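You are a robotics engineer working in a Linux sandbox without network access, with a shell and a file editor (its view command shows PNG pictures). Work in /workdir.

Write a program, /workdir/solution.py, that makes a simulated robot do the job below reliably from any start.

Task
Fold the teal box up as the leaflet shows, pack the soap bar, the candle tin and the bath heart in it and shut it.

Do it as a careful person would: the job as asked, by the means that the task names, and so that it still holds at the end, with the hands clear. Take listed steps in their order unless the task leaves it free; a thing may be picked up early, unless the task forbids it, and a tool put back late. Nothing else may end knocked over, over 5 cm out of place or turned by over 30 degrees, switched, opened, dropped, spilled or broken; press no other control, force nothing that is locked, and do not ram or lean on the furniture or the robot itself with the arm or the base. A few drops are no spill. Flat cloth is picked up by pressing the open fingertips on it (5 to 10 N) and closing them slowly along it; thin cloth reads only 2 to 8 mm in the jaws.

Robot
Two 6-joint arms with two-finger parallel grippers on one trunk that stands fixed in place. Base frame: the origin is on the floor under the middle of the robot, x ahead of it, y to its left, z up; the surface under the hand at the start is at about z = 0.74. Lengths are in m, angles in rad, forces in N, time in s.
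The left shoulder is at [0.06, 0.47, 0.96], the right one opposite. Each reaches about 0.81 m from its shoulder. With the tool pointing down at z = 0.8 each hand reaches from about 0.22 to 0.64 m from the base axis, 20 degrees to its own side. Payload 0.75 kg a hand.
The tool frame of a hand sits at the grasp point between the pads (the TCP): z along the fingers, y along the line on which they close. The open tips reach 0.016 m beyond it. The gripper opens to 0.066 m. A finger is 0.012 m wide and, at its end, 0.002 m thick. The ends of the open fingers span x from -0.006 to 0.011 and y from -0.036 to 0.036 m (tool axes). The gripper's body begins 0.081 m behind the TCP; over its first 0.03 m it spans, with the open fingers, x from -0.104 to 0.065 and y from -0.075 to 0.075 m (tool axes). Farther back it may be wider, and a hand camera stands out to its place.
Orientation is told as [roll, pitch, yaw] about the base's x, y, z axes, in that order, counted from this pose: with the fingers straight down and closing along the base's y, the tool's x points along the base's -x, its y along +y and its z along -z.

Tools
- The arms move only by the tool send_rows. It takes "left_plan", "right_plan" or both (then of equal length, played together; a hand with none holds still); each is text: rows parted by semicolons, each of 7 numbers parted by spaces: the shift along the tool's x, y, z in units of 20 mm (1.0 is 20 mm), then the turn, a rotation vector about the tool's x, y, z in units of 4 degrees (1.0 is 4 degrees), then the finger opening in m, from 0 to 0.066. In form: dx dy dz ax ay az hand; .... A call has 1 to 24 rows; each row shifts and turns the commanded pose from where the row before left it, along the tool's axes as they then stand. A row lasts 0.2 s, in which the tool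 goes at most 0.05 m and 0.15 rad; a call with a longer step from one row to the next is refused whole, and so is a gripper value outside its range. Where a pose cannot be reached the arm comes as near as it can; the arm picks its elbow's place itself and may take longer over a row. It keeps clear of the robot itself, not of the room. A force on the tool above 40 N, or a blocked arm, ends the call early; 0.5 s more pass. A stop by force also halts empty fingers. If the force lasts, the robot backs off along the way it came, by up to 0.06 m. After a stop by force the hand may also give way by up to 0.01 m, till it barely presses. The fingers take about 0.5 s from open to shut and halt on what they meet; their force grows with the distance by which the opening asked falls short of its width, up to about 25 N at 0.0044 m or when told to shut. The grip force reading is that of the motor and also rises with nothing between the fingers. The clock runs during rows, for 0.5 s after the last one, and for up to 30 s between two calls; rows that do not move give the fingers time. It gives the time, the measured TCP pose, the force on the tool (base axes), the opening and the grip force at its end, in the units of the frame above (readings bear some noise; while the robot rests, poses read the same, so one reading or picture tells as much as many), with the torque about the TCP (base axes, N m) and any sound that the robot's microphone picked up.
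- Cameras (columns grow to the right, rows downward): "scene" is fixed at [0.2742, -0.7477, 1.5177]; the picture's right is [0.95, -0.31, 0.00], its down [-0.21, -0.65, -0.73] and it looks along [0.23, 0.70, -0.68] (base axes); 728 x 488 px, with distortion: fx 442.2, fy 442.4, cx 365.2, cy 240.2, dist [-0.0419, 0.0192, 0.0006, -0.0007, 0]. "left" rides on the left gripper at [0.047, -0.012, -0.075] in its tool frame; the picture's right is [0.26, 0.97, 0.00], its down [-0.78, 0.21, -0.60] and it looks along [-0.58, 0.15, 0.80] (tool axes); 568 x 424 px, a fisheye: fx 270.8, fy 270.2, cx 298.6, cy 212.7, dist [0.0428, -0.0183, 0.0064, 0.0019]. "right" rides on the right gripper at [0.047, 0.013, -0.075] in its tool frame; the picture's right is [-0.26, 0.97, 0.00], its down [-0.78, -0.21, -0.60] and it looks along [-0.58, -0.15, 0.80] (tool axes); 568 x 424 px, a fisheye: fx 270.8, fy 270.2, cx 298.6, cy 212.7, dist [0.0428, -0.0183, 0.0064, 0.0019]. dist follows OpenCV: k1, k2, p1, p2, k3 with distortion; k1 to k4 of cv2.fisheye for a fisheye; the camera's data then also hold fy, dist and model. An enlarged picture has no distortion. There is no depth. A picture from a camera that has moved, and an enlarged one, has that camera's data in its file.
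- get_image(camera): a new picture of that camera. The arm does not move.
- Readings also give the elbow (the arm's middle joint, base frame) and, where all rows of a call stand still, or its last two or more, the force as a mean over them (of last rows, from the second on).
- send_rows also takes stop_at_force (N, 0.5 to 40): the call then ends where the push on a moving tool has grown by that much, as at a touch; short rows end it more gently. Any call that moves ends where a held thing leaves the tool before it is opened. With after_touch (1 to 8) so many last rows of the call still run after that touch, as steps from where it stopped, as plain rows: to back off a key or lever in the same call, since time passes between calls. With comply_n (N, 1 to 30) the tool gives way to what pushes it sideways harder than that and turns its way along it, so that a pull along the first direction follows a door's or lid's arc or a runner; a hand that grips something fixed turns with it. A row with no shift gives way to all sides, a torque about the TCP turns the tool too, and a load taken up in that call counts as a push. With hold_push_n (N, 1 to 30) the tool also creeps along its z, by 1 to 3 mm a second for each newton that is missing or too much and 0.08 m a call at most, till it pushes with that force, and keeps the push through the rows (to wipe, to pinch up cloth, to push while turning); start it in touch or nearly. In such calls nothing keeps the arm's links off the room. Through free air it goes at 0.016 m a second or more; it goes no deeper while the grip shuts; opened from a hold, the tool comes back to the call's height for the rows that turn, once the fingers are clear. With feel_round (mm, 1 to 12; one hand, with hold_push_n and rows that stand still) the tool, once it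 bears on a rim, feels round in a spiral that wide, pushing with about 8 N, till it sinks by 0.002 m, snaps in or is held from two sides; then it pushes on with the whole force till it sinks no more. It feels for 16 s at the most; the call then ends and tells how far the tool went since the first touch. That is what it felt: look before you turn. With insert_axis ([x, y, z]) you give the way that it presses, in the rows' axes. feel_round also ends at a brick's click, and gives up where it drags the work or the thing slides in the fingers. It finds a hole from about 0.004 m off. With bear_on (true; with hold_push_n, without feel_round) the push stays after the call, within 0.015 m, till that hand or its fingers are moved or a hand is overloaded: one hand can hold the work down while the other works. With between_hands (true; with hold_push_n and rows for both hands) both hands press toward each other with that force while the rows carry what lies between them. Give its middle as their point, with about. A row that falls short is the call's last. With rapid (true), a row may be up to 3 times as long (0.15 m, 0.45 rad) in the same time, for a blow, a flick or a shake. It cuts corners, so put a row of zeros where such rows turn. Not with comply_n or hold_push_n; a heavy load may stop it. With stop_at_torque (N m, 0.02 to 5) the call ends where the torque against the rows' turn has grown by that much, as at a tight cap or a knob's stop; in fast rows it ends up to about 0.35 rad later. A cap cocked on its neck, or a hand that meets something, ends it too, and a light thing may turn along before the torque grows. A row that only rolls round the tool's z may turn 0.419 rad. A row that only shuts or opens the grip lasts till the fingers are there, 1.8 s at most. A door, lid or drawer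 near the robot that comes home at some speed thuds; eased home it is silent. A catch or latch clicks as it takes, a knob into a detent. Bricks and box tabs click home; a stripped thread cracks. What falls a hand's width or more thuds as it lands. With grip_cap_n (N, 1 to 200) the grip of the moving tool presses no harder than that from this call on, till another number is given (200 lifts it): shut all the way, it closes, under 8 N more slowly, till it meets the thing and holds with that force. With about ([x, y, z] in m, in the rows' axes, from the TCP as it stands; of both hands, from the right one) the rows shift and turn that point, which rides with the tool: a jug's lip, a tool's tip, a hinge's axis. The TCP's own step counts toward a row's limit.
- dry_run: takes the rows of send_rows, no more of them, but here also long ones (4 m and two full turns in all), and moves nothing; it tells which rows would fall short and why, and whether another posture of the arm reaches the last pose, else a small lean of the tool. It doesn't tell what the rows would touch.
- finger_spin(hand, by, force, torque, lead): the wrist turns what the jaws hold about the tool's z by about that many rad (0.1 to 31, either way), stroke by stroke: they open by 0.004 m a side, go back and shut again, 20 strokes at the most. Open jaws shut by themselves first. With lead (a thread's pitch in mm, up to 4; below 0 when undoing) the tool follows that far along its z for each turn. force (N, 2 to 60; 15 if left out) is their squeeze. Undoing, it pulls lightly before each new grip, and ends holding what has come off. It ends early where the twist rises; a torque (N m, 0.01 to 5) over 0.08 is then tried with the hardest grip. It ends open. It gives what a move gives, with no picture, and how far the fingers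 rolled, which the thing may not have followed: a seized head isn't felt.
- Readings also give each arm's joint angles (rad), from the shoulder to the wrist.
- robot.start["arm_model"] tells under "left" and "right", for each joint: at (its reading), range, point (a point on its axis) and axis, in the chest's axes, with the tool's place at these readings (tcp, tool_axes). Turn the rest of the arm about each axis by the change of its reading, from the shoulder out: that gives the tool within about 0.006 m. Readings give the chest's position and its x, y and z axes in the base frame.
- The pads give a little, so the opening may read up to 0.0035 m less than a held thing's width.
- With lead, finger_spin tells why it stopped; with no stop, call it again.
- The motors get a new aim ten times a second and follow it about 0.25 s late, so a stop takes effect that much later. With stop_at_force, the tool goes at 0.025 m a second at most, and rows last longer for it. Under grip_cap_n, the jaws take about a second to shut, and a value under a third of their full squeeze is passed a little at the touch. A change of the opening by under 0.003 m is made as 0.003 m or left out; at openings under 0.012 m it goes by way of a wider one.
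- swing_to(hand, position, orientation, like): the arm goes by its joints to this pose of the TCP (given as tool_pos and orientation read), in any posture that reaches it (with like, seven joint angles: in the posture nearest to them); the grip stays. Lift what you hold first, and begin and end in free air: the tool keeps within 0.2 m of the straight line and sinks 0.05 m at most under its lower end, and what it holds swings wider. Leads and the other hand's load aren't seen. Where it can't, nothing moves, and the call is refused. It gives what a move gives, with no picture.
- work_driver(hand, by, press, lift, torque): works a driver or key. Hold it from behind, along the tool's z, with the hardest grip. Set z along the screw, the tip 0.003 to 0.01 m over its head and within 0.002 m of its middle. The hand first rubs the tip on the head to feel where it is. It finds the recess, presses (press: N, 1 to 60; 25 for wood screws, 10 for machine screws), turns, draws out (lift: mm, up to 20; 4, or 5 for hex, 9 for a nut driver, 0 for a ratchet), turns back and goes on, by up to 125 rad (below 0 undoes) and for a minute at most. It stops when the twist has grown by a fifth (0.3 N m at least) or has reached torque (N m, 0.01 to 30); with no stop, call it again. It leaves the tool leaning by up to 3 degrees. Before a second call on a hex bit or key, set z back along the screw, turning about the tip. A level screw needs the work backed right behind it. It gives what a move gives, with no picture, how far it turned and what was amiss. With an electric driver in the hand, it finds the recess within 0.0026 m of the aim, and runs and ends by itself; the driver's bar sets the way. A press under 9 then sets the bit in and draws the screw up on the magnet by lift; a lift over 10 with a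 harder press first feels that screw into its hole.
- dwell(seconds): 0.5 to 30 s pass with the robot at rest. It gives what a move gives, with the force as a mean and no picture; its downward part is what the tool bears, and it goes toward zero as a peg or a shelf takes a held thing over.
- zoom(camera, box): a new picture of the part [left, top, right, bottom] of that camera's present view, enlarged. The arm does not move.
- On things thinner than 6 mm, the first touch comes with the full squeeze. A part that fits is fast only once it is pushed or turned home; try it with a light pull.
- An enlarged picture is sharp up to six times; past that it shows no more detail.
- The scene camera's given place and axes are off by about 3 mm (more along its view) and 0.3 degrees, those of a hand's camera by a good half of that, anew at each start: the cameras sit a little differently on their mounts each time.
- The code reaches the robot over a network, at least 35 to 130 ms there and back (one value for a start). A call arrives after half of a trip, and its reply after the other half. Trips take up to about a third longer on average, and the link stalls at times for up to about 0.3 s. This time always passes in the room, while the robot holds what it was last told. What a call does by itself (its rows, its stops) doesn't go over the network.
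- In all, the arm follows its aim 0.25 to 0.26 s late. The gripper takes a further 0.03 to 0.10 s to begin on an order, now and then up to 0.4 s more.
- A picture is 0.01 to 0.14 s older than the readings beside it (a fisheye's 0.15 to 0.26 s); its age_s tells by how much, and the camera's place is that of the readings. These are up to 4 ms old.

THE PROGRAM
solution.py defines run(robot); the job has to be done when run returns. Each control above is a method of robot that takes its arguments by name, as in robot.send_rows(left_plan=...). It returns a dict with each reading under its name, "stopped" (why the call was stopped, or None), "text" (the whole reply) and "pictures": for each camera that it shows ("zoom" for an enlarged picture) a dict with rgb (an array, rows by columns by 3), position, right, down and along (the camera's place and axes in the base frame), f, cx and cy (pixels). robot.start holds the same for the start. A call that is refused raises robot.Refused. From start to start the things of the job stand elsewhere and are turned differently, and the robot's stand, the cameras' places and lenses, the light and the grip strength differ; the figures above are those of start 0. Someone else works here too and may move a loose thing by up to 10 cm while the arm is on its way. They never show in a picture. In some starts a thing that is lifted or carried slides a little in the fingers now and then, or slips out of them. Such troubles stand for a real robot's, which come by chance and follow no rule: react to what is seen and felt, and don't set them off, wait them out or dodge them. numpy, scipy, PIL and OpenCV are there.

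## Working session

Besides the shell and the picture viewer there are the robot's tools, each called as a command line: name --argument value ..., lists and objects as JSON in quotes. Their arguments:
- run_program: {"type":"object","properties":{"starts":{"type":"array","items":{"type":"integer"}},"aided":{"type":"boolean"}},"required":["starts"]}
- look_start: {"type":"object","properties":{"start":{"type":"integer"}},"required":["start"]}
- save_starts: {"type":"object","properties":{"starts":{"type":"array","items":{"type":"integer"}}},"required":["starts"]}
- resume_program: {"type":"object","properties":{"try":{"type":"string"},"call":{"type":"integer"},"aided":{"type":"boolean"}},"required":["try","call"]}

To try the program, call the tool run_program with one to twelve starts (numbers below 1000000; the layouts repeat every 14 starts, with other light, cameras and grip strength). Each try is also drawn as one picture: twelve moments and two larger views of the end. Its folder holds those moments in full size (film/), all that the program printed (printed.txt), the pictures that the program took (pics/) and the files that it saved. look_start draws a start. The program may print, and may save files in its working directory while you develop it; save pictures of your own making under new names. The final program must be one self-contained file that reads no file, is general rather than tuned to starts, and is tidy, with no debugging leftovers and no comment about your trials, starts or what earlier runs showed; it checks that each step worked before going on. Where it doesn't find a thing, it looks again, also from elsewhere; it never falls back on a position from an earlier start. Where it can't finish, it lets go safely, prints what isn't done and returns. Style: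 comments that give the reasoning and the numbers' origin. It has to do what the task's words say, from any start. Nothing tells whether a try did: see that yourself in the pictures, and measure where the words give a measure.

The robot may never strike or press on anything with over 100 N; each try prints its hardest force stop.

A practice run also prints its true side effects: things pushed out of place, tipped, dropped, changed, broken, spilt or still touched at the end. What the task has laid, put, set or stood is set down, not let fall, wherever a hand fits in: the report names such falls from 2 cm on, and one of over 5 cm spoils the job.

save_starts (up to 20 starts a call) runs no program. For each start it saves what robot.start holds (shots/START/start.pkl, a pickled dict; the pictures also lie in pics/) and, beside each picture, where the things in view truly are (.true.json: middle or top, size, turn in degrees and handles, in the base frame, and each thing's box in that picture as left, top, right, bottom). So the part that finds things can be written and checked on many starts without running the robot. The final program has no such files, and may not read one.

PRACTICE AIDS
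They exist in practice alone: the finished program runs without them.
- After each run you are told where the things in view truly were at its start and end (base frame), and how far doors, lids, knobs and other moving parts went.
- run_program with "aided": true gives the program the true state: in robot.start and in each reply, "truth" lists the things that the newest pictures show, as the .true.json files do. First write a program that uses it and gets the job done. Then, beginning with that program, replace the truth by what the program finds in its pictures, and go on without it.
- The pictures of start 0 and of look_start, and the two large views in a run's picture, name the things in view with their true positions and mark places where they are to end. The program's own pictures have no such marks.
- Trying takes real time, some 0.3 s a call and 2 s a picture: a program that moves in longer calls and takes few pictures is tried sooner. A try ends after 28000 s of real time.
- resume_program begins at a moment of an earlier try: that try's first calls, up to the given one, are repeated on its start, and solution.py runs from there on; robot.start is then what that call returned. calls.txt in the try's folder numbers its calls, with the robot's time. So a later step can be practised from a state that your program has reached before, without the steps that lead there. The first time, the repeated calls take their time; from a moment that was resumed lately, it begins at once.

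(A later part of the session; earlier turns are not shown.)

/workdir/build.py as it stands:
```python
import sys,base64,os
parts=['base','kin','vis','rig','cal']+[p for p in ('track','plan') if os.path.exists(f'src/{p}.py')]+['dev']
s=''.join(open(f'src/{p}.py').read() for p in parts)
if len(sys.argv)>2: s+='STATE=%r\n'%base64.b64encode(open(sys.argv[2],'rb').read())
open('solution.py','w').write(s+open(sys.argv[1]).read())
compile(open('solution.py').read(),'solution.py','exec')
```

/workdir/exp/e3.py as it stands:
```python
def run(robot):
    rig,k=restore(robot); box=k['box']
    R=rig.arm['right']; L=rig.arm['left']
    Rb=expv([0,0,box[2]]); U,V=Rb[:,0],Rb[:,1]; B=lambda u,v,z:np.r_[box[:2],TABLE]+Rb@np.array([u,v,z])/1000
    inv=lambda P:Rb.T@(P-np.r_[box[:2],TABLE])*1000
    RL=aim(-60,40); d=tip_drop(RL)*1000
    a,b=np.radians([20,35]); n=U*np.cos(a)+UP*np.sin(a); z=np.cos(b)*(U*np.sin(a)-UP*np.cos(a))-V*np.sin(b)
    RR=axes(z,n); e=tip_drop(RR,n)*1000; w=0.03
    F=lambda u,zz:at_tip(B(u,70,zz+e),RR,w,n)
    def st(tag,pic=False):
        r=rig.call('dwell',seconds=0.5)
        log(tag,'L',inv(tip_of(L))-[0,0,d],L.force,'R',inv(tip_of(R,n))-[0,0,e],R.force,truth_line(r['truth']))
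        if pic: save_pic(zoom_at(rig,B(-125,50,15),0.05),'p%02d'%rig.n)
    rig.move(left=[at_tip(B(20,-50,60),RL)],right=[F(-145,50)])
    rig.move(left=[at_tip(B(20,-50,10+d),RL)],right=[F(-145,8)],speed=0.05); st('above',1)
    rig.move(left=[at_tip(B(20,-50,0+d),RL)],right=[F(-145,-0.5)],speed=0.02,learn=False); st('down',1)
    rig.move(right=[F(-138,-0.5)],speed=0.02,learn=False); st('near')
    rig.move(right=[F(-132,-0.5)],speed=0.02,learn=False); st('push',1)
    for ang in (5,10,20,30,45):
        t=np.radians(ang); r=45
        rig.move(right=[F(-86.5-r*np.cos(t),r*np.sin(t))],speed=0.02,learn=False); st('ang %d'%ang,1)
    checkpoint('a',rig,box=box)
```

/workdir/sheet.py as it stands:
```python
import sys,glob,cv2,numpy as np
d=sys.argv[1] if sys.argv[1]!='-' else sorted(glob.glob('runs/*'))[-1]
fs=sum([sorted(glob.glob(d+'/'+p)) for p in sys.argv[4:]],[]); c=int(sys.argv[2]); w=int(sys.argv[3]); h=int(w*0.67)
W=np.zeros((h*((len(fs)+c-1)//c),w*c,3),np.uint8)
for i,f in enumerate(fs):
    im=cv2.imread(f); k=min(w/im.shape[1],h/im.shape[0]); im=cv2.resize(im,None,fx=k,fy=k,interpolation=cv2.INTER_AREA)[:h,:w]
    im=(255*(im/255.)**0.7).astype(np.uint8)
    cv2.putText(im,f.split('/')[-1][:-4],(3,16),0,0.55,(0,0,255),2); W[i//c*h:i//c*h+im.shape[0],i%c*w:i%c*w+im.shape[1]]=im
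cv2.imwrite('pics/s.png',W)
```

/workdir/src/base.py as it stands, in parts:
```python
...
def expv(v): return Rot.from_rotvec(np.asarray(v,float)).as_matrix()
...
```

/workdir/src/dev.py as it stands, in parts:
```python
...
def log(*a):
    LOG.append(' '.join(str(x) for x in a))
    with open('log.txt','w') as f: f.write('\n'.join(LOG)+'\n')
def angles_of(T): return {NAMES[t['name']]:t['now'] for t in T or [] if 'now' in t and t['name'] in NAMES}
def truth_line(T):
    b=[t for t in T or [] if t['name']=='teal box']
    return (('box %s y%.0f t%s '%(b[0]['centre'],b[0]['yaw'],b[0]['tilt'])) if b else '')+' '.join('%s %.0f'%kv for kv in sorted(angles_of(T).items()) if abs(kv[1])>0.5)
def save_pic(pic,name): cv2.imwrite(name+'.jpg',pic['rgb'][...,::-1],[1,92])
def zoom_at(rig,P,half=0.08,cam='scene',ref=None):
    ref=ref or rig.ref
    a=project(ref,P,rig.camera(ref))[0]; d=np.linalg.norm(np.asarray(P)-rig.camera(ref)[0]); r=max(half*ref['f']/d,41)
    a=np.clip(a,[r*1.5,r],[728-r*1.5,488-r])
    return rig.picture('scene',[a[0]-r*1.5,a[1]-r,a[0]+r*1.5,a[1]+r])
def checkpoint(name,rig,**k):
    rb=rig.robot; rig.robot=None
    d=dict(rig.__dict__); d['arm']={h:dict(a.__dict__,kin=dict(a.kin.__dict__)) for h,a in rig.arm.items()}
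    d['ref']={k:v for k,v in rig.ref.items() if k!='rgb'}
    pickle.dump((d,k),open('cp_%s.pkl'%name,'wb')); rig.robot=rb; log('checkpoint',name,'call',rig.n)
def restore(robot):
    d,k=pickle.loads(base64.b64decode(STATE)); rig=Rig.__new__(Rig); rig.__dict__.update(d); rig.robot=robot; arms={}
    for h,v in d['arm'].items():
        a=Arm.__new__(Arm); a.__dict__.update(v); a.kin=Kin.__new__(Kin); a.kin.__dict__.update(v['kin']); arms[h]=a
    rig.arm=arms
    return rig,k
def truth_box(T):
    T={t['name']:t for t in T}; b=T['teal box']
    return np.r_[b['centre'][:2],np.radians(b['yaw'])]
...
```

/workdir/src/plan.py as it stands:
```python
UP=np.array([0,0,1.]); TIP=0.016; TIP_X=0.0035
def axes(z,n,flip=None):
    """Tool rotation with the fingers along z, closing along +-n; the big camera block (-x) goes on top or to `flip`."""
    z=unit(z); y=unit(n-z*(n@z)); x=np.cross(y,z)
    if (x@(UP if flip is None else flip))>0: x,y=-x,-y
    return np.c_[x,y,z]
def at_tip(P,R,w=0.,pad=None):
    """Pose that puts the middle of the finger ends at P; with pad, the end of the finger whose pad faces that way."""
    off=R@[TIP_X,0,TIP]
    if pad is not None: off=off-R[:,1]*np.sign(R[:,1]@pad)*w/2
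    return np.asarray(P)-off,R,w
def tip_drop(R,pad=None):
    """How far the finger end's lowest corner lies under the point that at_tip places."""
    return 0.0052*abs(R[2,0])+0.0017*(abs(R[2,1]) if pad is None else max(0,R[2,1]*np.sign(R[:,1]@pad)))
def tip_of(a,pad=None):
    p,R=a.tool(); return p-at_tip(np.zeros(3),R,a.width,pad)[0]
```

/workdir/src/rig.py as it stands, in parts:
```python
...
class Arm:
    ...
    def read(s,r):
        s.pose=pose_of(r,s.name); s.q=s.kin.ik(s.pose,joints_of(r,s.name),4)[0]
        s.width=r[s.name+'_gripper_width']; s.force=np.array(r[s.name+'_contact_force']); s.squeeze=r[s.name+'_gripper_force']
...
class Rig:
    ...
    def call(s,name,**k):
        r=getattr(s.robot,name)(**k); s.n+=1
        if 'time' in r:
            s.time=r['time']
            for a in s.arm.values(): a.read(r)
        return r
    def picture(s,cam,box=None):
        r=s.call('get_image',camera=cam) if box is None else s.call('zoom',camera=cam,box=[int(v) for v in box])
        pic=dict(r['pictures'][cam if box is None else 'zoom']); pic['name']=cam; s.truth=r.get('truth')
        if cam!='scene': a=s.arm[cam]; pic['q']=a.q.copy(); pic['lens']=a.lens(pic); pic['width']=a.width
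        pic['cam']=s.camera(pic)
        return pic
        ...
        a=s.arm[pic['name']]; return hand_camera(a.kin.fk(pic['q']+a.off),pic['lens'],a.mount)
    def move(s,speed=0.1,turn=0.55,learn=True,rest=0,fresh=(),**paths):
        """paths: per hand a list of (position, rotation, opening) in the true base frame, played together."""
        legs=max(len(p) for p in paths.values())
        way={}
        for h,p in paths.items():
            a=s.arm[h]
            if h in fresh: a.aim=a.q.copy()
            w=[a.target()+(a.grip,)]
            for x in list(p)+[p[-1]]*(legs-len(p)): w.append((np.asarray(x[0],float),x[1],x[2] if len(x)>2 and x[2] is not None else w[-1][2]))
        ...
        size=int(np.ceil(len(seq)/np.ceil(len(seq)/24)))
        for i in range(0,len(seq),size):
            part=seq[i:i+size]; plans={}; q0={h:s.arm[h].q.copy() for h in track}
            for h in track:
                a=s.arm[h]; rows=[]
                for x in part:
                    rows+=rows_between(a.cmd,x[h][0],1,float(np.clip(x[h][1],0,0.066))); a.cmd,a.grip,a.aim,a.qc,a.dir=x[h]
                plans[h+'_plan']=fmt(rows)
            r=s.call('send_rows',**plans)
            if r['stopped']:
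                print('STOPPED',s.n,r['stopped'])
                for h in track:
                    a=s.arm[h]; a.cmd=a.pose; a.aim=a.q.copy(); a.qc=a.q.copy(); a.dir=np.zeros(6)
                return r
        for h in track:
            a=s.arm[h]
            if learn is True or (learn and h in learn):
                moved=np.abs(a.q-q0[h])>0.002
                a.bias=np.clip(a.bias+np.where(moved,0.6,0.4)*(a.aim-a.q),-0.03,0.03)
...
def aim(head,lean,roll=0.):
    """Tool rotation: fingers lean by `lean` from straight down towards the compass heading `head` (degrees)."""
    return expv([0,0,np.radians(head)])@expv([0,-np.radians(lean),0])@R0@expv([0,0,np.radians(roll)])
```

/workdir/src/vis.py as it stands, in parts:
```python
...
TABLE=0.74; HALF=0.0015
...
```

resume_program --try "006_start4" --call 23 --aided true

```text
start 4: the program ran to its end; ended at 48 s after 27 calls; force stops 0; side effects: none; picture: runs/008_start4/film.png
truly, at the start (base frame, m): teal box middle [0.368, -0.004, 0.741], turned 178.0 degrees; soap bar middle [0.3, 0.245, 0.752], turned 112.0 degrees; teal box inside top [0.368, -0.006, 0.743], turned 178.0 degrees; candle tin middle [0.528, -0.404, 0.753], turned 135.0 degrees; bath heart middle [0.546, 0.358, 0.751], turned 119.0 degrees; teal box back wall middle [0.364, -0.121, 0.741], turned to -0.0 degrees (shut 90.0, open 0.0); teal box right back ear middle [0.252, -0.117, 0.741], turned to 0.0 degrees (shut 90.0, open 0.0); teal box right side middle [0.256, 0.0, 0.741], turned to 0.0 degrees (shut 90.0, open 0.0); teal box left back ear middle [0.476, -0.124, 0.741], turned to 0.0 degrees (shut 90.0, open 0.0); teal box lid middle [0.361, -0.233, 0.741], turned to 0.0 degrees (shut 90.0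, open 0.0); teal box left side middle [0.48, -0.008, 0.741], turned to 0.0 degrees (shut 90.0, open 0.0); teal box right lid wing middle [0.259, -0.233, 0.741], turned to 0.0 degrees (shut 90.0, open 0.0); teal box inner wall middle [0.374, 0.171, 0.741], turned to 0.0 degrees (shut 90.0, open 0.0); teal box wall top middle [0.373, 0.142, 0.741], turned to -0.0 degrees (shut 90.0, open 0.0); teal box right front ear middle [0.26, 0.117, 0.741], turned to -0.0 degrees (shut 90.0, open 0.0); teal box front wall middle [0.372, 0.113, 0.741], turned to -0.0 degrees (shut 90.0, open 0.0)
truly, at the end (base frame, m): teal box middle [0.368, -0.004, 0.742], turned 178.0 degrees; soap bar middle [0.3, 0.245, 0.752], turned 112.0 degrees; teal box inside top [0.367, -0.006, 0.743], turned 178.0 degrees; candle tin middle [0.528, -0.404, 0.753], turned 135.0 degrees; bath heart middle [0.546, 0.358, 0.751], turned 119.0 degrees; teal box left back ear middle [0.475, -0.125, 0.742], turned to 0.0 degrees (shut 90.0, open 0.0); teal box front wall middle [0.372, 0.113, 0.742], turned to 0.0 degrees (shut 90.0, open 0.0); teal box left side middle [0.48, -0.008, 0.742], turned to -0.0 degrees (shut 90.0, open 0.0); teal box wall top middle [0.373, 0.142, 0.742], turned to -0.0 degrees (shut 90.0, open 0.0); teal box right front ear middle [0.26, 0.117, 0.742], turned to 0.0 degrees (shut 90.0, open 0.0); teal box right side middle [0.255, 0.0, 0.742], turned to 0.0 degrees (shut 90.0, open 0.0); teal box inner wall middle [0.374, 0.17, 0.742], turned to -0.0 degrees (shut 90.0, open 0.0); teal box back wall middle [0.363, -0.121, 0.742], turned to -0.0 degrees (shut 90.0, open 0.0); teal box left front ear middle [0.484, 0.11, 0.742], turned to 0.0 degrees (shut 90.0, open 0.0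); teal box left lid wing middle [0.461, -0.24, 0.742], turned to -0.0 degrees (shut 90.0, open 0.0); teal box lid middle [0.36, -0.233, 0.742], turned to 0.0 degrees (shut 90.0, open 0.0)
truly, parts that move: teal box back wall turns from 90 (shut) to 0 (open) degrees: -0 at the start, -0 to -0 on the way, -0 at the end; teal box right back ear turns from 90 (shut) to 0 (open) degrees: 0 at the start, 0 to 0 on the way, 0 at the end; teal box right side turns from 90 (shut) to 0 (open) degrees: 0 at the start, 0 to 0 on the way, 0 at the end; teal box left back ear turns from 90 (shut) to 0 (open) degrees: 0 at the start, 0 to 0 on the way, 0 at the end; teal box lid turns from 90 (shut) to 0 (open) degrees: 0 at the start, 0 to 0 on the way, 0 at the end; teal box left side turns from 90 (shut) to 0 (open) degrees: 0 at the start, 0 to 0 on the way, -0 at the end; teal box right lid wing turns from 90 (shut) to 0 (open) degrees: 0 at the start, 0 to 0 on the way, 0 at the end; teal box inner wall turns from 90 (shut) to 0 (open) degrees: 0 at the start, 0 to 0 on the way, -0 at the end
```

```bash
cd /workdir; d=$(ls -d runs/* | tail -1); cat $d/log.txt; python3 sheet.py - 4 360 'p*.jpg'
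```

```text
above L [ 21.9 -56.7  43.7] [0.6 0.6 1.5] R [-146.3   71.    32.5] [-2.8 -1.   1.3] box [0.368, -0.004, 0.741] y178 t0 
down L [ 22.1 -57.4  40.6] [-0.3  0.7  0.6] R [-146.8   69.9   16.8] [-0.2  0.   1.3] box [0.368, -0.004, 0.741] y178 t0 
near L [ 22.1 -57.4  40.6] [0.2 0.8 1. ] R [-133.4   72.3    6.4] [ 5.7  1.5 -1.8] box [0.368, -0.004, 0.741] y178 t0 
push L [ 22.1 -57.4  40.6] [0.4 0.5 1.1] R [-128.3   72.6    6.3] [ 5.2  2.7 -2.3] box [0.368, -0.004, 0.742] y178 t0 
ang 5 L [ 22.1 -57.4  40.6] [0.  0.1 1.3] R [-127.2   72.6   10.5] [ 4.   2.3 -2.3] box [0.368, -0.004, 0.742] y178 t0 
ang 10 L [ 22.1 -57.4  40.6] [0.1 0.6 1.4] R [-128.1   72.    10.5] [ 3.2  1.9 -1.6] box [0.368, -0.004, 0.742] y178 t0 
ang 20 L [ 22.1 -57.4  40.6] [-0.1 -0.2  1.1] R [-125.    72.7   23.3] [ 2.7  2.4 -0.7] box [0.368, -0.004, 0.742] y178 t0 
ang 30 L [ 22.1 -57.4  40.6] [-0.7  0.2  0.7] R [-123.4   70.1   29.8] [ 4.3  2.7 -2.3] box [0.368, -0.004, 0.742] y178 t0 
ang 45 L [ 22.1 -57.4  40.6] [-0.7  0.7  1.1] R [-117.2   70.    39.9] [ 4.7  2.6 -2. ] box [0.368, -0.004, 0.742] y178 t0 
checkpoint a call 50
```

View /workdir/pics/s.png

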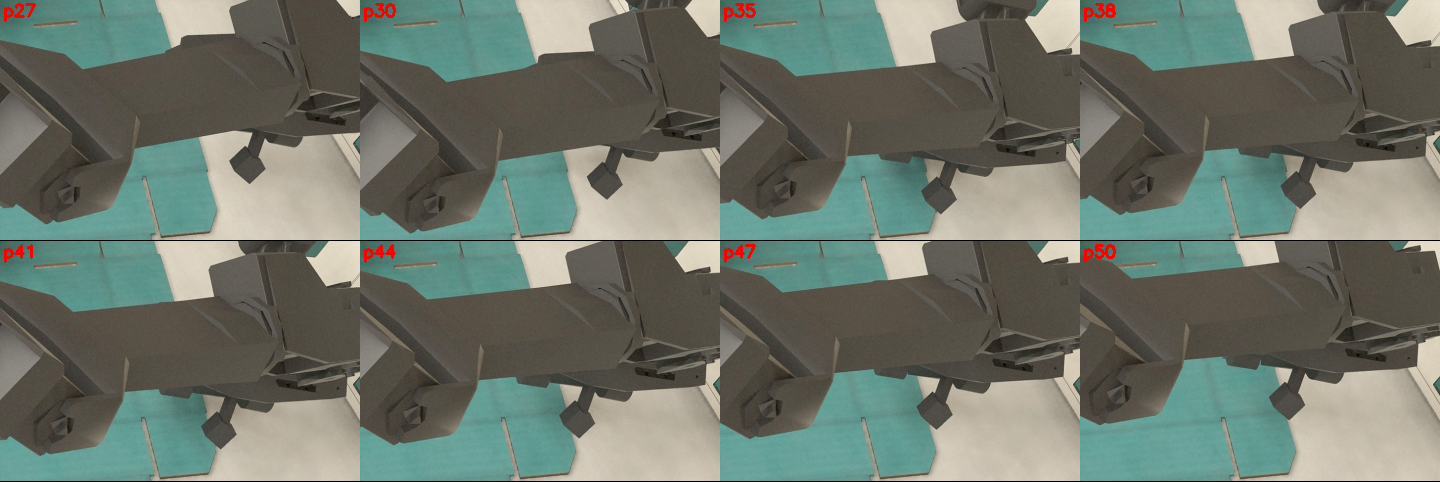

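```bash
cd /workdir; d=$(ls -d runs/* | tail -1); python3 sheet.py - 2 640 'film/0[48]*.png'; cat $d/calls.txt | sed -n 24,32p | cut -c1-200
```

```text
24 28.0 s send_rows
25 29.1 s send_rows
26 30.2 s dwell
27 30.2 s zoom
28 31.2 s send_rows
29 32.3 s dwell
30 32.5 s zoom
31 33.5 s send_rows
32 34.6 s dwell
```

View /workdir/pics/s.png

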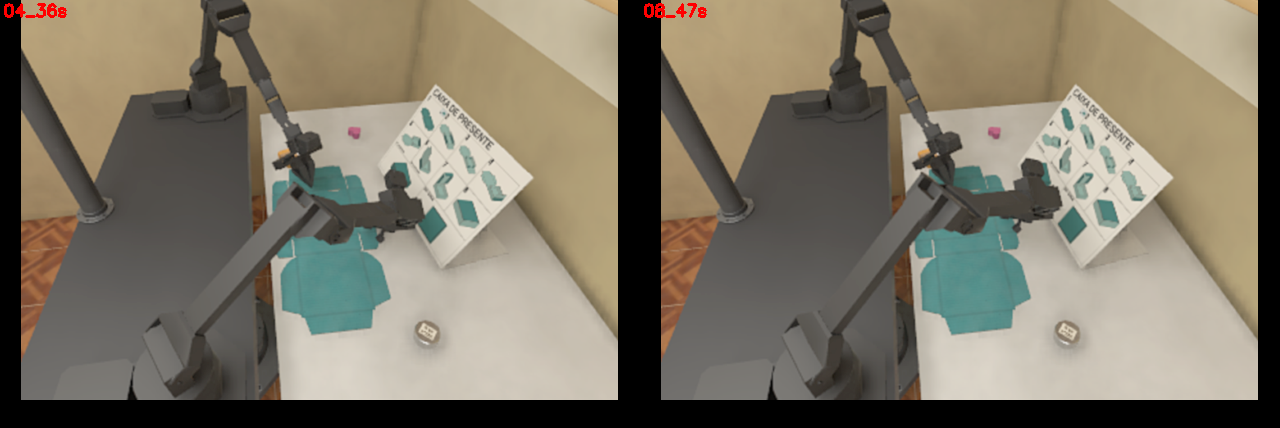

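```bash
cd /workdir; python3 - <<'EOF'
s=open('src/rig.py').read()
s=s.replace("""        if 'time' in r:
""","""        odd=[l for l in r['text'].split('\\n') if not l.startswith(('time:','left_','right_','chest','left joints allow','right joints allow','taken'))]
        if odd and name!='zoom': log('  [%d]'%s.n,' | '.join(odd)[:400])
        if 'time' in r:
""")
open('src/rig.py','w').write(s)
s=open('exp/e3.py').read()
s=s[:s.index("    rig.move(right=[F(-138")]
open('exp/e3b.py','w').write(s)
EOF
python3 build.py exp/e3b.py runs/006_start4/cp_cal.pkl
```

```text
(no output)
```

resume_program --try "006_start4" --call 23 --aided true

```text
start 4: the program ran to its end; ended at 33 s after 7 calls; force stops 0; side effects: none; picture: runs/009_start4/film.png
truly, at the start (base frame, m): teal box middle [0.368, -0.004, 0.741], turned 178.0 degrees; soap bar middle [0.3, 0.245, 0.752], turned 112.0 degrees; teal box inside top [0.368, -0.006, 0.743], turned 178.0 degrees; candle tin middle [0.528, -0.404, 0.753], turned 135.0 degrees; bath heart middle [0.546, 0.358, 0.751], turned 119.0 degrees; teal box back wall middle [0.364, -0.121, 0.741], turned to -0.0 degrees (shut 90.0, open 0.0); teal box right back ear middle [0.252, -0.117, 0.741], turned to 0.0 degrees (shut 90.0, open 0.0); teal box right side middle [0.256, 0.0, 0.741], turned to 0.0 degrees (shut 90.0, open 0.0); teal box left back ear middle [0.476, -0.124, 0.741], turned to 0.0 degrees (shut 90.0, open 0.0); teal box lid middle [0.361, -0.233, 0.741], turned to 0.0 degrees (shut 90.0, open 0.0); teal box left side middle [0.48, -0.008, 0.741], turned to 0.0 degrees (shut 90.0, open 0.0); teal box right lid wing middle [0.259, -0.233, 0.741], turned to 0.0 degrees (shut 90.0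, open 0.0); teal box inner wall middle [0.374, 0.171, 0.741], turned to 0.0 degrees (shut 90.0, open 0.0); teal box wall top middle [0.373, 0.142, 0.741], turned to -0.0 degrees (shut 90.0, open 0.0); teal box right front ear middle [0.26, 0.117, 0.741], turned to -0.0 degrees (shut 90.0, open 0.0); teal box front wall middle [0.372, 0.113, 0.741], turned to -0.0 degrees (shut 90.0, open 0.0)
truly, at the end (base frame, m): teal box middle [0.368, -0.004, 0.741], turned 178.0 degrees; soap bar middle [0.3, 0.245, 0.752], turned 112.0 degrees; teal box inside top [0.368, -0.006, 0.743], turned 178.0 degrees; candle tin middle [0.528, -0.404, 0.753], turned 135.0 degrees; bath heart middle [0.546, 0.358, 0.751], turned 119.0 degrees; teal box left back ear middle [0.476, -0.124, 0.741], turned to 0.0 degrees (shut 90.0, open 0.0); teal box front wall middle [0.372, 0.113, 0.741], turned to -0.0 degrees (shut 90.0, open 0.0); teal box left side middle [0.48, -0.008, 0.741], turned to 0.0 degrees (shut 90.0, open 0.0); teal box wall top middle [0.373, 0.142, 0.741], turned to -0.0 degrees (shut 90.0, open 0.0); teal box right front ear middle [0.26, 0.117, 0.741], turned to -0.0 degrees (shut 90.0, open 0.0); teal box right side middle [0.256, 0.0, 0.741], turned to 0.0 degrees (shut 90.0, open 0.0); teal box inner wall middle [0.374, 0.171, 0.741], turned to 0.0 degrees (shut 90.0, open 0.0); teal box back wall middle [0.364, -0.121, 0.741], turned to -0.0 degrees (shut 90.0, open 0.0); teal box left front ear middle [0.484, 0.11, 0.741], turned to -0.0 degrees (shut 90.0, open 0.0); teal box left lid wing middle [0.462, -0.24, 0.741], turned to 0.0 degrees (shut 90.0, open 0.0); leaflet middle [0.695, -0.024, 0.873], turned -83.0 degrees
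truly, parts that move: teal box back wall turns from 90 (shut) to 0 (open) degrees: -0 at the start, -0 to -0 on the way, -0 at the end; teal box right back ear turns from 90 (shut) to 0 (open) degrees: 0 at the start, 0 to 0 on the way, 0 at the end; teal box right side turns from 90 (shut) to 0 (open) degrees: 0 at the start, 0 to 0 on the way, 0 at the end; teal box left back ear turns from 90 (shut) to 0 (open) degrees: 0 at the start, 0 to 0 on the way, 0 at the end; teal box lid turns from 90 (shut) to 0 (open) degrees: 0 at the start, 0 to 0 on the way, 0 at the end; teal box left side turns from 90 (shut) to 0 (open) degrees: 0 at the start, 0 to 0 on the way, 0 at the end; teal box right lid wing turns from 90 (shut) to 0 (open) degrees: 0 at the start, 0 to 0 on the way, 0 at the end; teal box inner wall turns from 90 (shut) to 0 (open) degrees: 0 at the start, 0 to 0 on the way, 0 at the end
```

```bash
cd /workdir; d=$(ls -d runs/* | tail -1); cat $d/log.txt
```

```text
  [24] left hand out of reach, approached as far as the arm can: row 11 (row 11: the arm can't take that pose from this posture; short by 0.005 m and 0.017 rad)
  [25] left hand out of reach, approached as far as the arm can: row 2 (row 2: the arm can't take that pose from this posture; short by 0.007 m and 0.017 rad)
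above L [ 21.9 -56.7  43.7] [0.6 0.6 1.5] R [-146.3   71.    32.5] [-2.8 -1.   1.3] box [0.368, -0.004, 0.741] y178 t0 
  [28] left hand out of reach, approached as far as the arm can: row 1 (row 1: the arm can't take that pose from this posture; short by 0.012 m and 0.017 rad)
down L [ 22.1 -57.4  40.6] [-0.3  0.7  0.6] R [-146.8   69.8   16.8] [-0.1  0.   1.2] box [0.368, -0.004, 0.741] y178 t0 
```

```bash
cd /workdir; python3 - <<'EOF'
s=open('exp/e3.py').read()
s=s.replace("aim(-60,40)","aim(-60,5)").replace("B(20,-50,","B(0,-75,")
s=s.replace("save_pic(zoom_at(rig,B(-125,50,15),0.05),'p%02d'%rig.n)","save_pic(hand_zoom(rig,'right',B(-125,70,10),0.05),'p%02d'%rig.n)")
s=s.replace("truth_line(r['truth']))","truth_line(r['truth']),np.degrees([L.q[4],R.q[4]]))")
open('exp/e3.py','w').write(s)
s=open('src/dev.py').read()
s+='''def hand_zoom(rig,h,P=None,half=0.05):
    return rig.picture(h)
'''
open('src/dev.py','w').write(s)
EOF
python3 build.py exp/e3.py runs/006_start4/cp_cal.pkl
```

```text
(no output)
```

resume_program --try "006_start4" --call 23 --aided true

```text
start 4: the program ran to its end; ended at 48 s after 27 calls; force stops 0; side effects: flat box is still touched; picture: runs/010_start4/film.png
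truly, at the start (base frame, m): teal box middle [0.368, -0.004, 0.741], turned 178.0 degrees; soap bar middle [0.3, 0.245, 0.752], turned 112.0 degrees; teal box inside top [0.368, -0.006, 0.743], turned 178.0 degrees; candle tin middle [0.528, -0.404, 0.753], turned 135.0 degrees; bath heart middle [0.546, 0.358, 0.751], turned 119.0 degrees; teal box back wall middle [0.364, -0.121, 0.741], turned to -0.0 degrees (shut 90.0, open 0.0); teal box right back ear middle [0.252, -0.117, 0.741], turned to 0.0 degrees (shut 90.0, open 0.0); teal box right side middle [0.256, 0.0, 0.741], turned to 0.0 degrees (shut 90.0, open 0.0); teal box left back ear middle [0.476, -0.124, 0.741], turned to 0.0 degrees (shut 90.0, open 0.0); teal box lid middle [0.361, -0.233, 0.741], turned to 0.0 degrees (shut 90.0, open 0.0); teal box left side middle [0.48, -0.008, 0.741], turned to 0.0 degrees (shut 90.0, open 0.0); teal box right lid wing middle [0.259, -0.233, 0.741], turned to 0.0 degrees (shut 90.0, open 0.0); teal box inner wall middle [0.374, 0.171, 0.741], turned to 0.0 degrees (shut 90.0, open 0.0); teal box wall top middle [0.373, 0.142, 0.741], turned to -0.0 degrees (shut 90.0, open 0.0); teal box right front ear middle [0.26, 0.117, 0.741], turned to -0.0 degrees (shut 90.0, open 0.0); teal box front wall middle [0.372, 0.113, 0.741], turned to -0.0 degrees (shut 90.0, open 0.0)
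truly, at the end (base frame, m): teal box middle [0.366, -0.006, 0.741], turned 176.0 degrees; soap bar middle [0.3, 0.245, 0.752], turned 112.0 degrees; teal box inside top [0.366, -0.008, 0.743], turned 176.0 degrees; candle tin middle [0.528, -0.404, 0.753], turned 135.0 degrees; bath heart middle [0.546, 0.358, 0.751], turned 119.0 degrees; teal box front wall middle [0.374, 0.111, 0.742], turned to 1.0 degrees (shut 90.0, open 0.0); teal box left back ear middle [0.469, -0.13, 0.742], turned to -0.0 degrees (shut 90.0, open 0.0); teal box wall top middle [0.376, 0.14, 0.742], turned to 0.0 degrees (shut 90.0, open 0.0); teal box left side middle [0.478, -0.014, 0.742], turned to 0.6 degrees (shut 90.0, open 0.0); teal box inner wall middle [0.378, 0.168, 0.743], turned to 0.0 degrees (shut 90.0, open 0.0); teal box right front ear middle [0.262, 0.119, 0.742], turned to 1.1 degrees (shut 90.0, open 0.0); teal box left front ear middle [0.486, 0.103, 0.742], turned to 0.8 degrees (shut 90.0, open 0.0); teal box back wall middle [0.358, -0.123, 0.742], turned to 0.2 degrees (shut 90.0, open 0.0); teal box right side middle [0.254, 0.002, 0.741], turned to 0.0 degrees (shut 90.0, open 0.0); teal box left lid wing middle [0.451, -0.245, 0.742], turned to 0.0 degrees (shut 90.0, open 0.0); teal box lid middle [0.35, -0.235, 0.742], turned to -0.2 degrees (shut 90.0, open 0.0)
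truly, parts that move: teal box back wall turns from 90 (shut) to 0 (open) degrees: -0 at the start, -1 to 0.2 on the way, 0.2 at the end; teal box right back ear turns from 90 (shut) to 0 (open) degrees: 0 at the start, 0 to 0 on the way, 0 at the end; teal box right side turns from 90 (shut) to 0 (open) degrees: 0 at the start, 0 to 0 on the way, 0 at the end; teal box left back ear turns from 90 (shut) to 0 (open) degrees: 0 at the start, 0 to 0 on the way, -0 at the end; teal box lid turns from 90 (shut) to 0 (open) degrees: 0 at the start, -0.2 to 0 on the way, -0.2 at the end; teal box left side turns from 90 (shut) to 0 (open) degrees: 0 at the start, 0 to 4.6 on the way, 0.6 at the end; teal box right lid wing turns from 90 (shut) to 0 (open) degrees: 0 at the start, 0 to 0 on the way, 0 at the end; teal box inner wall turns from 90 (shut) to 0 (open) degrees: 0 at the start, 0 to 0 on the way, 0 at the end
```

```bash
cd /workdir; d=$(ls -d runs/* | tail -1); cat $d/log.txt; python3 sheet.py - 4 360 'p*.jpg'
```

```text
above L [ -0.1 -74.5  11.7] [ 0.4 -1.2  0.1] R [-145.5   70.7    4.9] [-4.7 -1.2  0.7] box [0.368, -0.004, 0.741] y178 t0  [48.5 66.5]
down L [  1.6 -75.8   3.6] [-3.2  3.9 10.9] R [-145.6   70.     0.5] [-5.6 -3.6  3.4] box [0.368, -0.004, 0.741] y178 t0  [47.9 66.7]
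near L [  1.5 -75.6   3.6] [-3.   3.1 13.3] R [-142.5   71.8    0.8] [ 6.8  3.1 -0.1] box [0.369, -0.004, 0.741] y178 t0  [47.9 64.8]
push L [  1.5 -75.6   3.6] [-3.5  3.8 12.1] R [-138.7   73.1    0.7] [7.1 2.5 1. ] box [0.369, -0.004, 0.741] y178 t0  [47.9 63.6]
ang 5 L [  1.3 -74.9   3.5] [-3.1  1.7 11.4] R [-136.8   75.4    0.4] [ 7.9  1.9 -2. ] box [0.367, -0.005, 0.741] y177 t0  [47.8 63.8]
ang 10 L [  1.3 -74.6   3.5] [-3.   2.5 10.5] R [-135.    77.1    1.5] [ 7.3  1.1 -3.2] box [0.367, -0.005, 0.742] y177 t0 sideL 1 [47.7 63.6]
ang 20 L [  1.3 -74.    3.8] [-4.1  2.9 13.7] R [-133.4   78.6    6.6] [ 7.3  0.7 -3.9] box [0.366, -0.006, 0.742] y176 t1 back -1 fearR 1 front 1 sideL 5 [47.6 63.7]
ang 30 L [  1.1 -73.7   3.7] [-2.4  2.7  8.7] R [-120.2   68.9   15.8] [ 5.3  2.5 -2.6] box [0.366, -0.006, 0.741] y176 t0 fearL 1 fearR 1 front 1 sideL 1 [47.5 64.2]
ang 45 L [  1.1 -73.6   3.8] [-2.4  2.3  8.8] R [-116.6   70.3   25.2] [ 4.5  2.3 -3.4] box [0.366, -0.006, 0.741] y176 t0 fearL 1 fearR 1 front 1 sideL 1 [47.5 63.8]
checkpoint a call 50
```

View /workdir/pics/s.png

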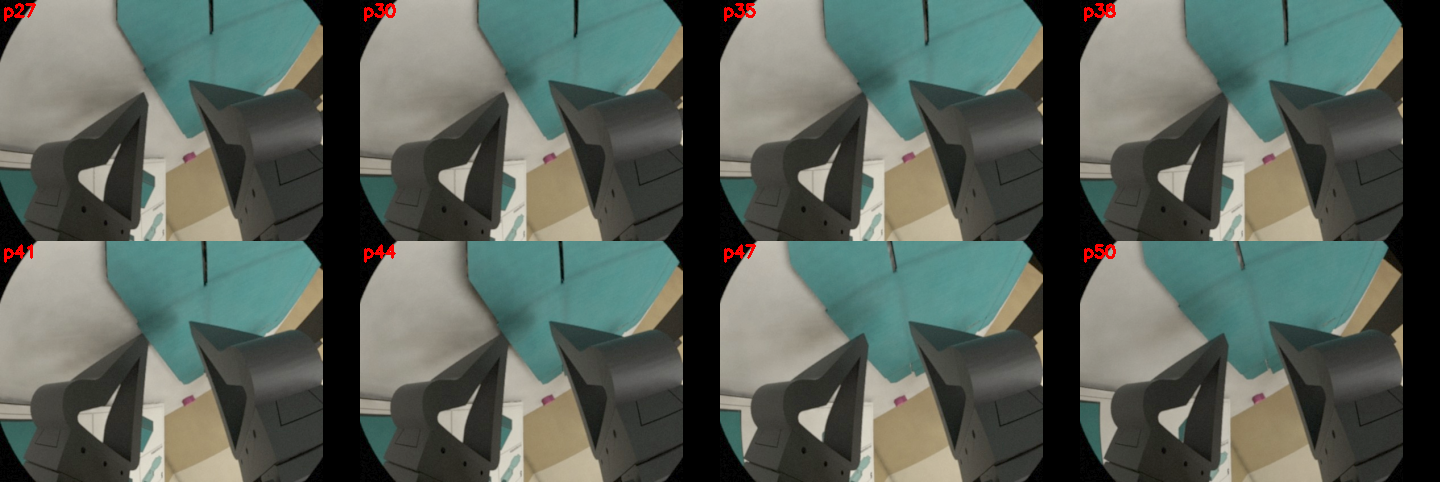

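```bash
cd /workdir; python3 - <<'EOF'
s=open('src/rig.py').read()
s=s.replace("fresh=(),**paths","fresh=(),cap=None,**paths")
s=s.replace("r=s.call('send_rows',**plans)","r=s.call('send_rows',**plans,**({'grip_cap_n':cap} if cap else {}))")
s=s.replace("if r['stopped']:\n","if r['stopped'] or 'out of reach' in r['text']:\n")
open('src/rig.py','w').write(s)
EOF
cat > exp/e4.py <<'EOF'
def run(robot):
    rig,k=restore(robot); box=k['box']
    R=rig.arm['right']; L=rig.arm['left']
    Rb=expv([0,0,box[2]]); U,V=Rb[:,0],Rb[:,1]; B=lambda u,v,z:np.r_[box[:2],TABLE]+Rb@np.array([u,v,z])/1000
    inv=lambda P:Rb.T@(P-np.r_[box[:2],TABLE])*1000
    def G(a,z,w,wc=None,u=-77):
        a,b=np.radians([a,12]); n=U*np.cos(a)-UP*np.sin(a); zz=np.cos(b)*(-U*np.sin(a)-UP*np.cos(a))-V*np.sin(b)
        RR=axes(zz,n); p=at_tip(B(u,40,z+tip_drop(RR,-n)*1000),RR,w,-n)
        return p[0],RR,(w if wc is None else wc)
    def st(tag,pic=False):
        r=rig.call('dwell',seconds=0.5)
        log(tag,'in',inv(tip_of(R,-U)),'out',inv(tip_of(R,U)),R.force,'w %.1f sq %.1f'%(R.width*1000,R.squeeze),truth_line(r['truth']),np.degrees(R.q[4]).round())
        if pic: save_pic(rig.picture('right'),'p%02d'%rig.n)
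    w=0.066
    rig.move(left=[([0.3,0.2,0.9],aim(-50,5))],right=[G(-2.7,40,w)])
    rig.move(right=[G(-2.7,8,w)],speed=0.05); rig.move(right=[G(-2.7,7,w)]); st('above',1)
    rig.move(right=[G(-2.7,-2,w)],speed=0.02,learn=False); st('down',1)
    rig.move(right=[G(-2.7,-2,0.06,0.05)],cap=5,rest=5,learn=False); st('squeeze',1)
    for ang in (3,8,15,25,35):
        rig.move(right=[G(ang,-2,R.width,0.04)],turn=0.15,learn=False); st('ang %d'%ang,1)
    checkpoint('a',rig,box=box)
    rig.move(right=[G(ang,-2,0.066)],rest=3,learn=False); st('open',0)
    rig.call('dwell',seconds=5); st('later')
EOF
python3 build.py exp/e4.py runs/006_start4/cp_cal.pkl
```

```text
(no output)
```

resume_program --try "006_start4" --call 23 --aided true

```text
start 4: the program ran to its end; ended at 60 s after 30 calls; force stops 0; side effects: flat box is still touched; picture: runs/011_start4/film.png
truly, at the start (base frame, m): teal box middle [0.368, -0.004, 0.741], turned 178.0 degrees; soap bar middle [0.3, 0.245, 0.752], turned 112.0 degrees; teal box inside top [0.368, -0.006, 0.743], turned 178.0 degrees; candle tin middle [0.528, -0.404, 0.753], turned 135.0 degrees; bath heart middle [0.546, 0.358, 0.751], turned 119.0 degrees; teal box back wall middle [0.364, -0.121, 0.741], turned to -0.0 degrees (shut 90.0, open 0.0); teal box right back ear middle [0.252, -0.117, 0.741], turned to 0.0 degrees (shut 90.0, open 0.0); teal box right side middle [0.256, 0.0, 0.741], turned to 0.0 degrees (shut 90.0, open 0.0); teal box left back ear middle [0.476, -0.124, 0.741], turned to 0.0 degrees (shut 90.0, open 0.0); teal box lid middle [0.361, -0.233, 0.741], turned to 0.0 degrees (shut 90.0, open 0.0); teal box left side middle [0.48, -0.008, 0.741], turned to 0.0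 degrees (shut 90.0, open 0.0); teal box right lid wing middle [0.259, -0.233, 0.741], turned to 0.0 degrees (shut 90.0, open 0.0); teal box inner wall middle [0.374, 0.171, 0.741], turned to 0.0 degrees (shut 90.0, open 0.0); teal box wall top middle [0.373, 0.142, 0.741], turned to -0.0 degrees (shut 90.0, open 0.0); teal box right front ear middle [0.26, 0.117, 0.741], turned to -0.0 degrees (shut 90.0, open 0.0); teal box front wall middle [0.372, 0.113, 0.741], turned to -0.0 degrees (shut 90.0, open 0.0)
truly, at the end (base frame, m): teal box middle [0.367, -0.001, 0.741], turned 178.0 degrees; soap bar middle [0.3, 0.245, 0.752], turned 112.0 degrees; teal box inside top [0.367, -0.003, 0.743], turned 178.0 degrees; candle tin middle [0.528, -0.404, 0.753], turned 135.0 degrees; bath heart middle [0.546, 0.358, 0.751], turned 119.0 degrees; teal box left side middle [0.479, -0.005, 0.742], turned to 0.3 degrees (shut 90.0, open 0.0); teal box left back ear middle [0.475, -0.121, 0.742], turned to 0.0 degrees (shut 90.0, open 0.0); teal box back wall middle [0.363, -0.118, 0.741], turned to 0.0 degrees (shut 90.0, open 0.0); teal box left front ear middle [0.483, 0.113, 0.742], turned to 0.0 degrees (shut 90.0, open 0.0); teal box inner wall middle [0.373, 0.173, 0.742], turned to -0.0 degrees (shut 90.0, open 0.0); teal box wall top middle [0.372, 0.145, 0.742], turned to -0.0 degrees (shut 90.0, open 0.0); teal box right front ear middle [0.259, 0.12, 0.742], turned to 0.0 degrees (shut 90.0, open 0.0); teal box front wall middle [0.371, 0.116, 0.742], turned to 0.1 degrees (shut 90.0, open 0.0); teal box left lid wing middle [0.461, -0.237, 0.742], turned to 0.0 degrees (shut 90.0, open 0.0); teal box right side middle [0.255, 0.003, 0.742], turned to 0.0 degrees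 (shut 90.0, open 0.0); teal box lid middle [0.359, -0.23, 0.741], turned to -0.0 degrees (shut 90.0, open 0.0)
truly, parts that move: teal box back wall turns from 90 (shut) to 0 (open) degrees: -0 at the start, -0 to -0 on the way, 0 at the end; teal box right back ear turns from 90 (shut) to 0 (open) degrees: 0 at the start, 0 to 0 on the way, 0 at the end; teal box right side turns from 90 (shut) to 0 (open) degrees: 0 at the start, 0 to 0 on the way, 0 at the end; teal box left back ear turns from 90 (shut) to 0 (open) degrees: 0 at the start, 0 to 0 on the way, 0 at the end; teal box lid turns from 90 (shut) to 0 (open) degrees: 0 at the start, 0 to 0 on the way, -0 at the end; teal box left side turns from 90 (shut) to 0 (open) degrees: 0 at the start, 0 to 6.5 on the way, 0.3 at the end; teal box right lid wing turns from 90 (shut) to 0 (open) degrees: 0 at the start, 0 to 0 on the way, 0 at the end; teal box inner wall turns from 90 (shut) to 0 (open) degrees: 0 at the start, 0 to 0 on the way, -0 at the end
```

```bash
cd /workdir; d=$(ls -d runs/* | tail -1); cat $d/log.txt; python3 sheet.py - 4 360 'p*.jpg'
```

```text
above in [-76.1  41.    4.4] out [-142.    41.3    1.2] [3.4 2.9 0.5] w 65.9 sq 0.0 box [0.368, -0.004, 0.741] y178 t0  63.0
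down in [-77.2  39.1   4.4] out [-142.4   39.5    1.2] [-7.3 -7.8  7.9] w 65.3 sq 0.0 box [0.368, -0.004, 0.741] y178 t0  62.0
squeeze in [-80.1  38.8   4.1] out [-138.3   38.8    1.7] [-0.5 -1.2  7.3] w 58.3 sq 3.8 box [0.37, -0.004, 0.741] y178 t0  61.0
ang 3 in [-80.2  38.9   4.3] out [-138.2   39.     7.7] [4.6 3.7 2.4] w 58.1 sq 3.4 box [0.37, -0.004, 0.741] y178 t0 sideL 6 54.0
ang 8 in [-85.3  37.7   4.1] out [-125.8   37.7   10.1] [1.9 1.2 2. ] w 41.0 sq 0.4 box [0.373, -0.002, 0.741] y178 t0  47.0
ang 15 in [-81.8  38.9   4.4] out [-121.1   39.    15.5] [5.5 3.4 1.6] w 40.8 sq 0.0 box [0.371, -0.003, 0.741] y178 t0  37.0
ang 25 in [-81.5  39.1   4.7] out [-118.3   39.2   22.3] [3.6 2.8 2.1] w 40.8 sq 0.0 box [0.371, -0.003, 0.741] y178 t0  28.0
ang 35 in [-79.5  39.4   5.1] out [-112.9   39.4   28.6] [2.4 0.8 1.4] w 40.8 sq 0.1 box [0.37, -0.004, 0.741] y178 t0  25.0
checkpoint a call 49
open in [-76.1  36.4   5. ] out [-129.7   36.3   42.8] [-2.6 -2.7  4.2] w 65.6 sq 0.2 box [0.367, -0.001, 0.741] y178 t0  26.0
later in [-76.1  36.5   5. ] out [-129.7   36.2   42.8] [-3.1 -2.1  4.7] w 65.6 sq 0.1 box [0.367, -0.001, 0.741] y178 t0  26.0
```

View /workdir/pics/s.png

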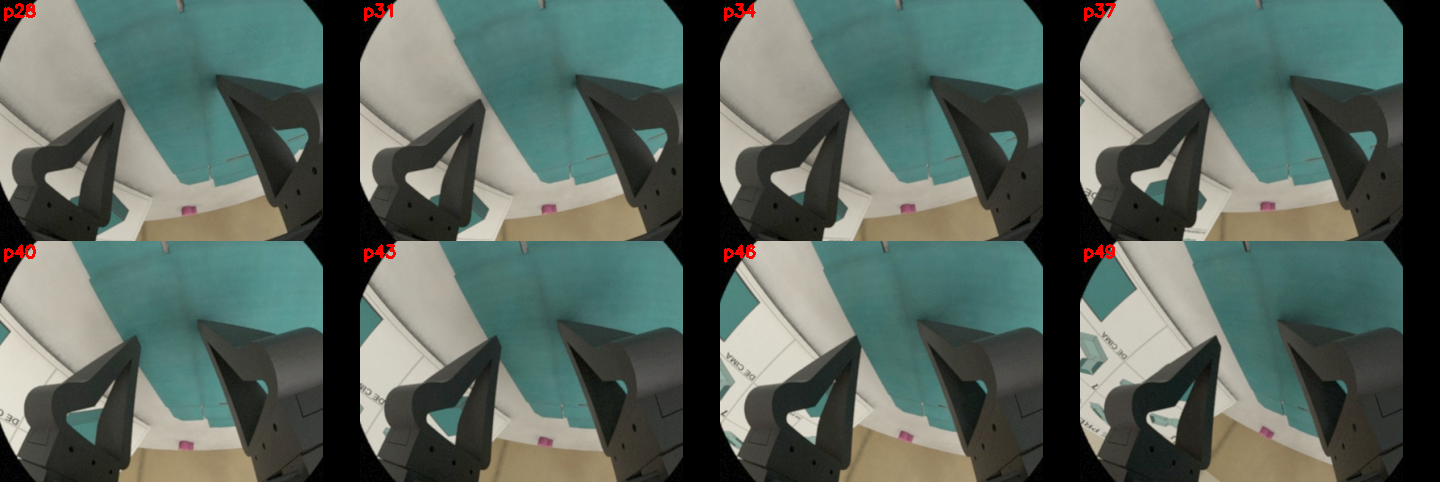

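```bash
cd /workdir; python3 - <<'EOF'
s=open('exp/e4.py').read()
s=s[:s.index("    rig.move(right=[G(-2.7,8,w)]")]+'''
    for cap,dz,ang in ((9,-7,15),(14,-12,15),(14,-12,35)):
        T=rig.call('dwell',seconds=0.5)['truth']; tb=truth_box(T); box[:]=[tb[0]-0.0026,tb[1]-0.0008,box[2]]
        rig.move(right=[G(-2.7,8,w)],speed=0.05); rig.move(right=[G(-2.7,7,w)])
        rig.move(right=[G(-2.7,dz,w)],speed=0.03,learn=False); st('down')
        rig.move(right=[G(-2.7,dz,0.06,0.05)],cap=cap,rest=2,learn=False); st('squeeze')
        rig.move(right=[G(ang,dz,R.width,0.04)],turn=0.3,learn=False); st('ang %d'%ang,1)
        rig.call('dwell',seconds=2); st('later')
        rig.move(right=[G(ang,8,0.066)],rest=3,learn=False); st('open',0)
        if angles_of(rig.call('dwell',seconds=0.5)['truth']).get('sideL',0)>3: break
    checkpoint('a',rig,box=box)
'''
open('exp/e5.py','w').write(s)
EOF
python3 build.py exp/e5.py runs/006_start4/cp_cal.pkl
```

```text
(no output)
```

resume_program --try "006_start4" --call 23 --aided true

```text
start 4: the program ran to its end; ended at 84 s after 46 calls; force stops 0; side effects: none; picture: runs/012_start4/film.png
truly, at the start (base frame, m): teal box middle [0.368, -0.004, 0.741], turned 178.0 degrees; soap bar middle [0.3, 0.245, 0.752], turned 112.0 degrees; teal box inside top [0.368, -0.006, 0.743], turned 178.0 degrees; candle tin middle [0.528, -0.404, 0.753], turned 135.0 degrees; bath heart middle [0.546, 0.358, 0.751], turned 119.0 degrees; teal box back wall middle [0.364, -0.121, 0.741], turned to -0.0 degrees (shut 90.0, open 0.0); teal box right back ear middle [0.252, -0.117, 0.741], turned to 0.0 degrees (shut 90.0, open 0.0); teal box right side middle [0.256, 0.0, 0.741], turned to 0.0 degrees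 (shut 90.0, open 0.0); teal box left back ear middle [0.476, -0.124, 0.741], turned to 0.0 degrees (shut 90.0, open 0.0); teal box lid middle [0.361, -0.233, 0.741], turned to 0.0 degrees (shut 90.0, open 0.0); teal box left side middle [0.48, -0.008, 0.741], turned to 0.0 degrees (shut 90.0, open 0.0); teal box right lid wing middle [0.259, -0.233, 0.741], turned to 0.0 degrees (shut 90.0, open 0.0); teal box inner wall middle [0.374, 0.171, 0.741], turned to 0.0 degrees (shut 90.0, open 0.0); teal box wall top middle [0.373, 0.142, 0.741], turned to -0.0 degrees (shut 90.0, open 0.0); teal box right front ear middle [0.26, 0.117, 0.741], turned to -0.0 degrees (shut 90.0, open 0.0); teal box front wall middle [0.372, 0.113, 0.741], turned to -0.0 degrees (shut 90.0, open 0.0)
truly, at the end (base frame, m): teal box middle [0.355, 0.0, 0.741], turned 179.0 degrees; soap bar middle [0.3, 0.246, 0.752], turned 111.0 degrees; teal box inside top [0.355, -0.002, 0.743], turned 179.0 degrees; candle tin middle [0.528, -0.404, 0.753], turned 135.0 degrees; bath heart middle [0.546, 0.358, 0.751], turned 119.0 degrees; teal box left side middle [0.467, -0.003, 0.742], turned to 0.0 degrees (shut 90.0, open 0.0); teal box left back ear middle [0.464, -0.12, 0.742], turned to 0.0 degrees (shut 90.0, open 0.0); teal box back wall middle [0.352, -0.117, 0.741], turned to -0.0 degrees (shut 90.0, open 0.0); teal box left front ear middle [0.47, 0.114, 0.742], turned to 0.0 degrees (shut 90.0, open 0.0); teal box inner wall middle [0.359, 0.174, 0.742], turned to 0.0 degrees (shut 90.0, open 0.0); teal box wall top middle [0.359, 0.146, 0.742], turned to 0.0 degrees (shut 90.0, open 0.0); teal box right front ear middle [0.246, 0.12, 0.742], turned to 0.0 degrees (shut 90.0, open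 0.0); teal box front wall middle [0.358, 0.117, 0.742], turned to 0.1 degrees (shut 90.0, open 0.0); teal box left lid wing middle [0.451, -0.235, 0.742], turned to 0.0 degrees (shut 90.0, open 0.0); teal box lid middle [0.349, -0.229, 0.741], turned to 0.0 degrees (shut 90.0, open 0.0); teal box right side middle [0.243, 0.003, 0.742], turned to 0.0 degrees (shut 90.0, open 0.0)
truly, parts that move: teal box back wall turns from 90 (shut) to 0 (open) degrees: -0 at the start, -0 to -0 on the way, -0 at the end; teal box right back ear turns from 90 (shut) to 0 (open) degrees: 0 at the start, 0 to 0 on the way, 0 at the end; teal box right side turns from 90 (shut) to 0 (open) degrees: 0 at the start, 0 to 0 on the way, 0 at the end; teal box left back ear turns from 90 (shut) to 0 (open) degrees: 0 at the start, 0 to 0 on the way, 0 at the end; teal box lid turns from 90 (shut) to 0 (open) degrees: 0 at the start, 0 to 0 on the way, 0 at the end; teal box left side turns from 90 (shut) to 0 (open) degrees: 0 at the start, 0 to 0.5 on the way, 0 at the end; teal box right lid wing turns from 90 (shut) to 0 (open) degrees: 0 at the start, 0 to 0 on the way, 0 at the end; teal box inner wall turns from 90 (shut) to 0 (open) degrees: 0 at the start, 0 to 0 on the way, 0 at the end
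```

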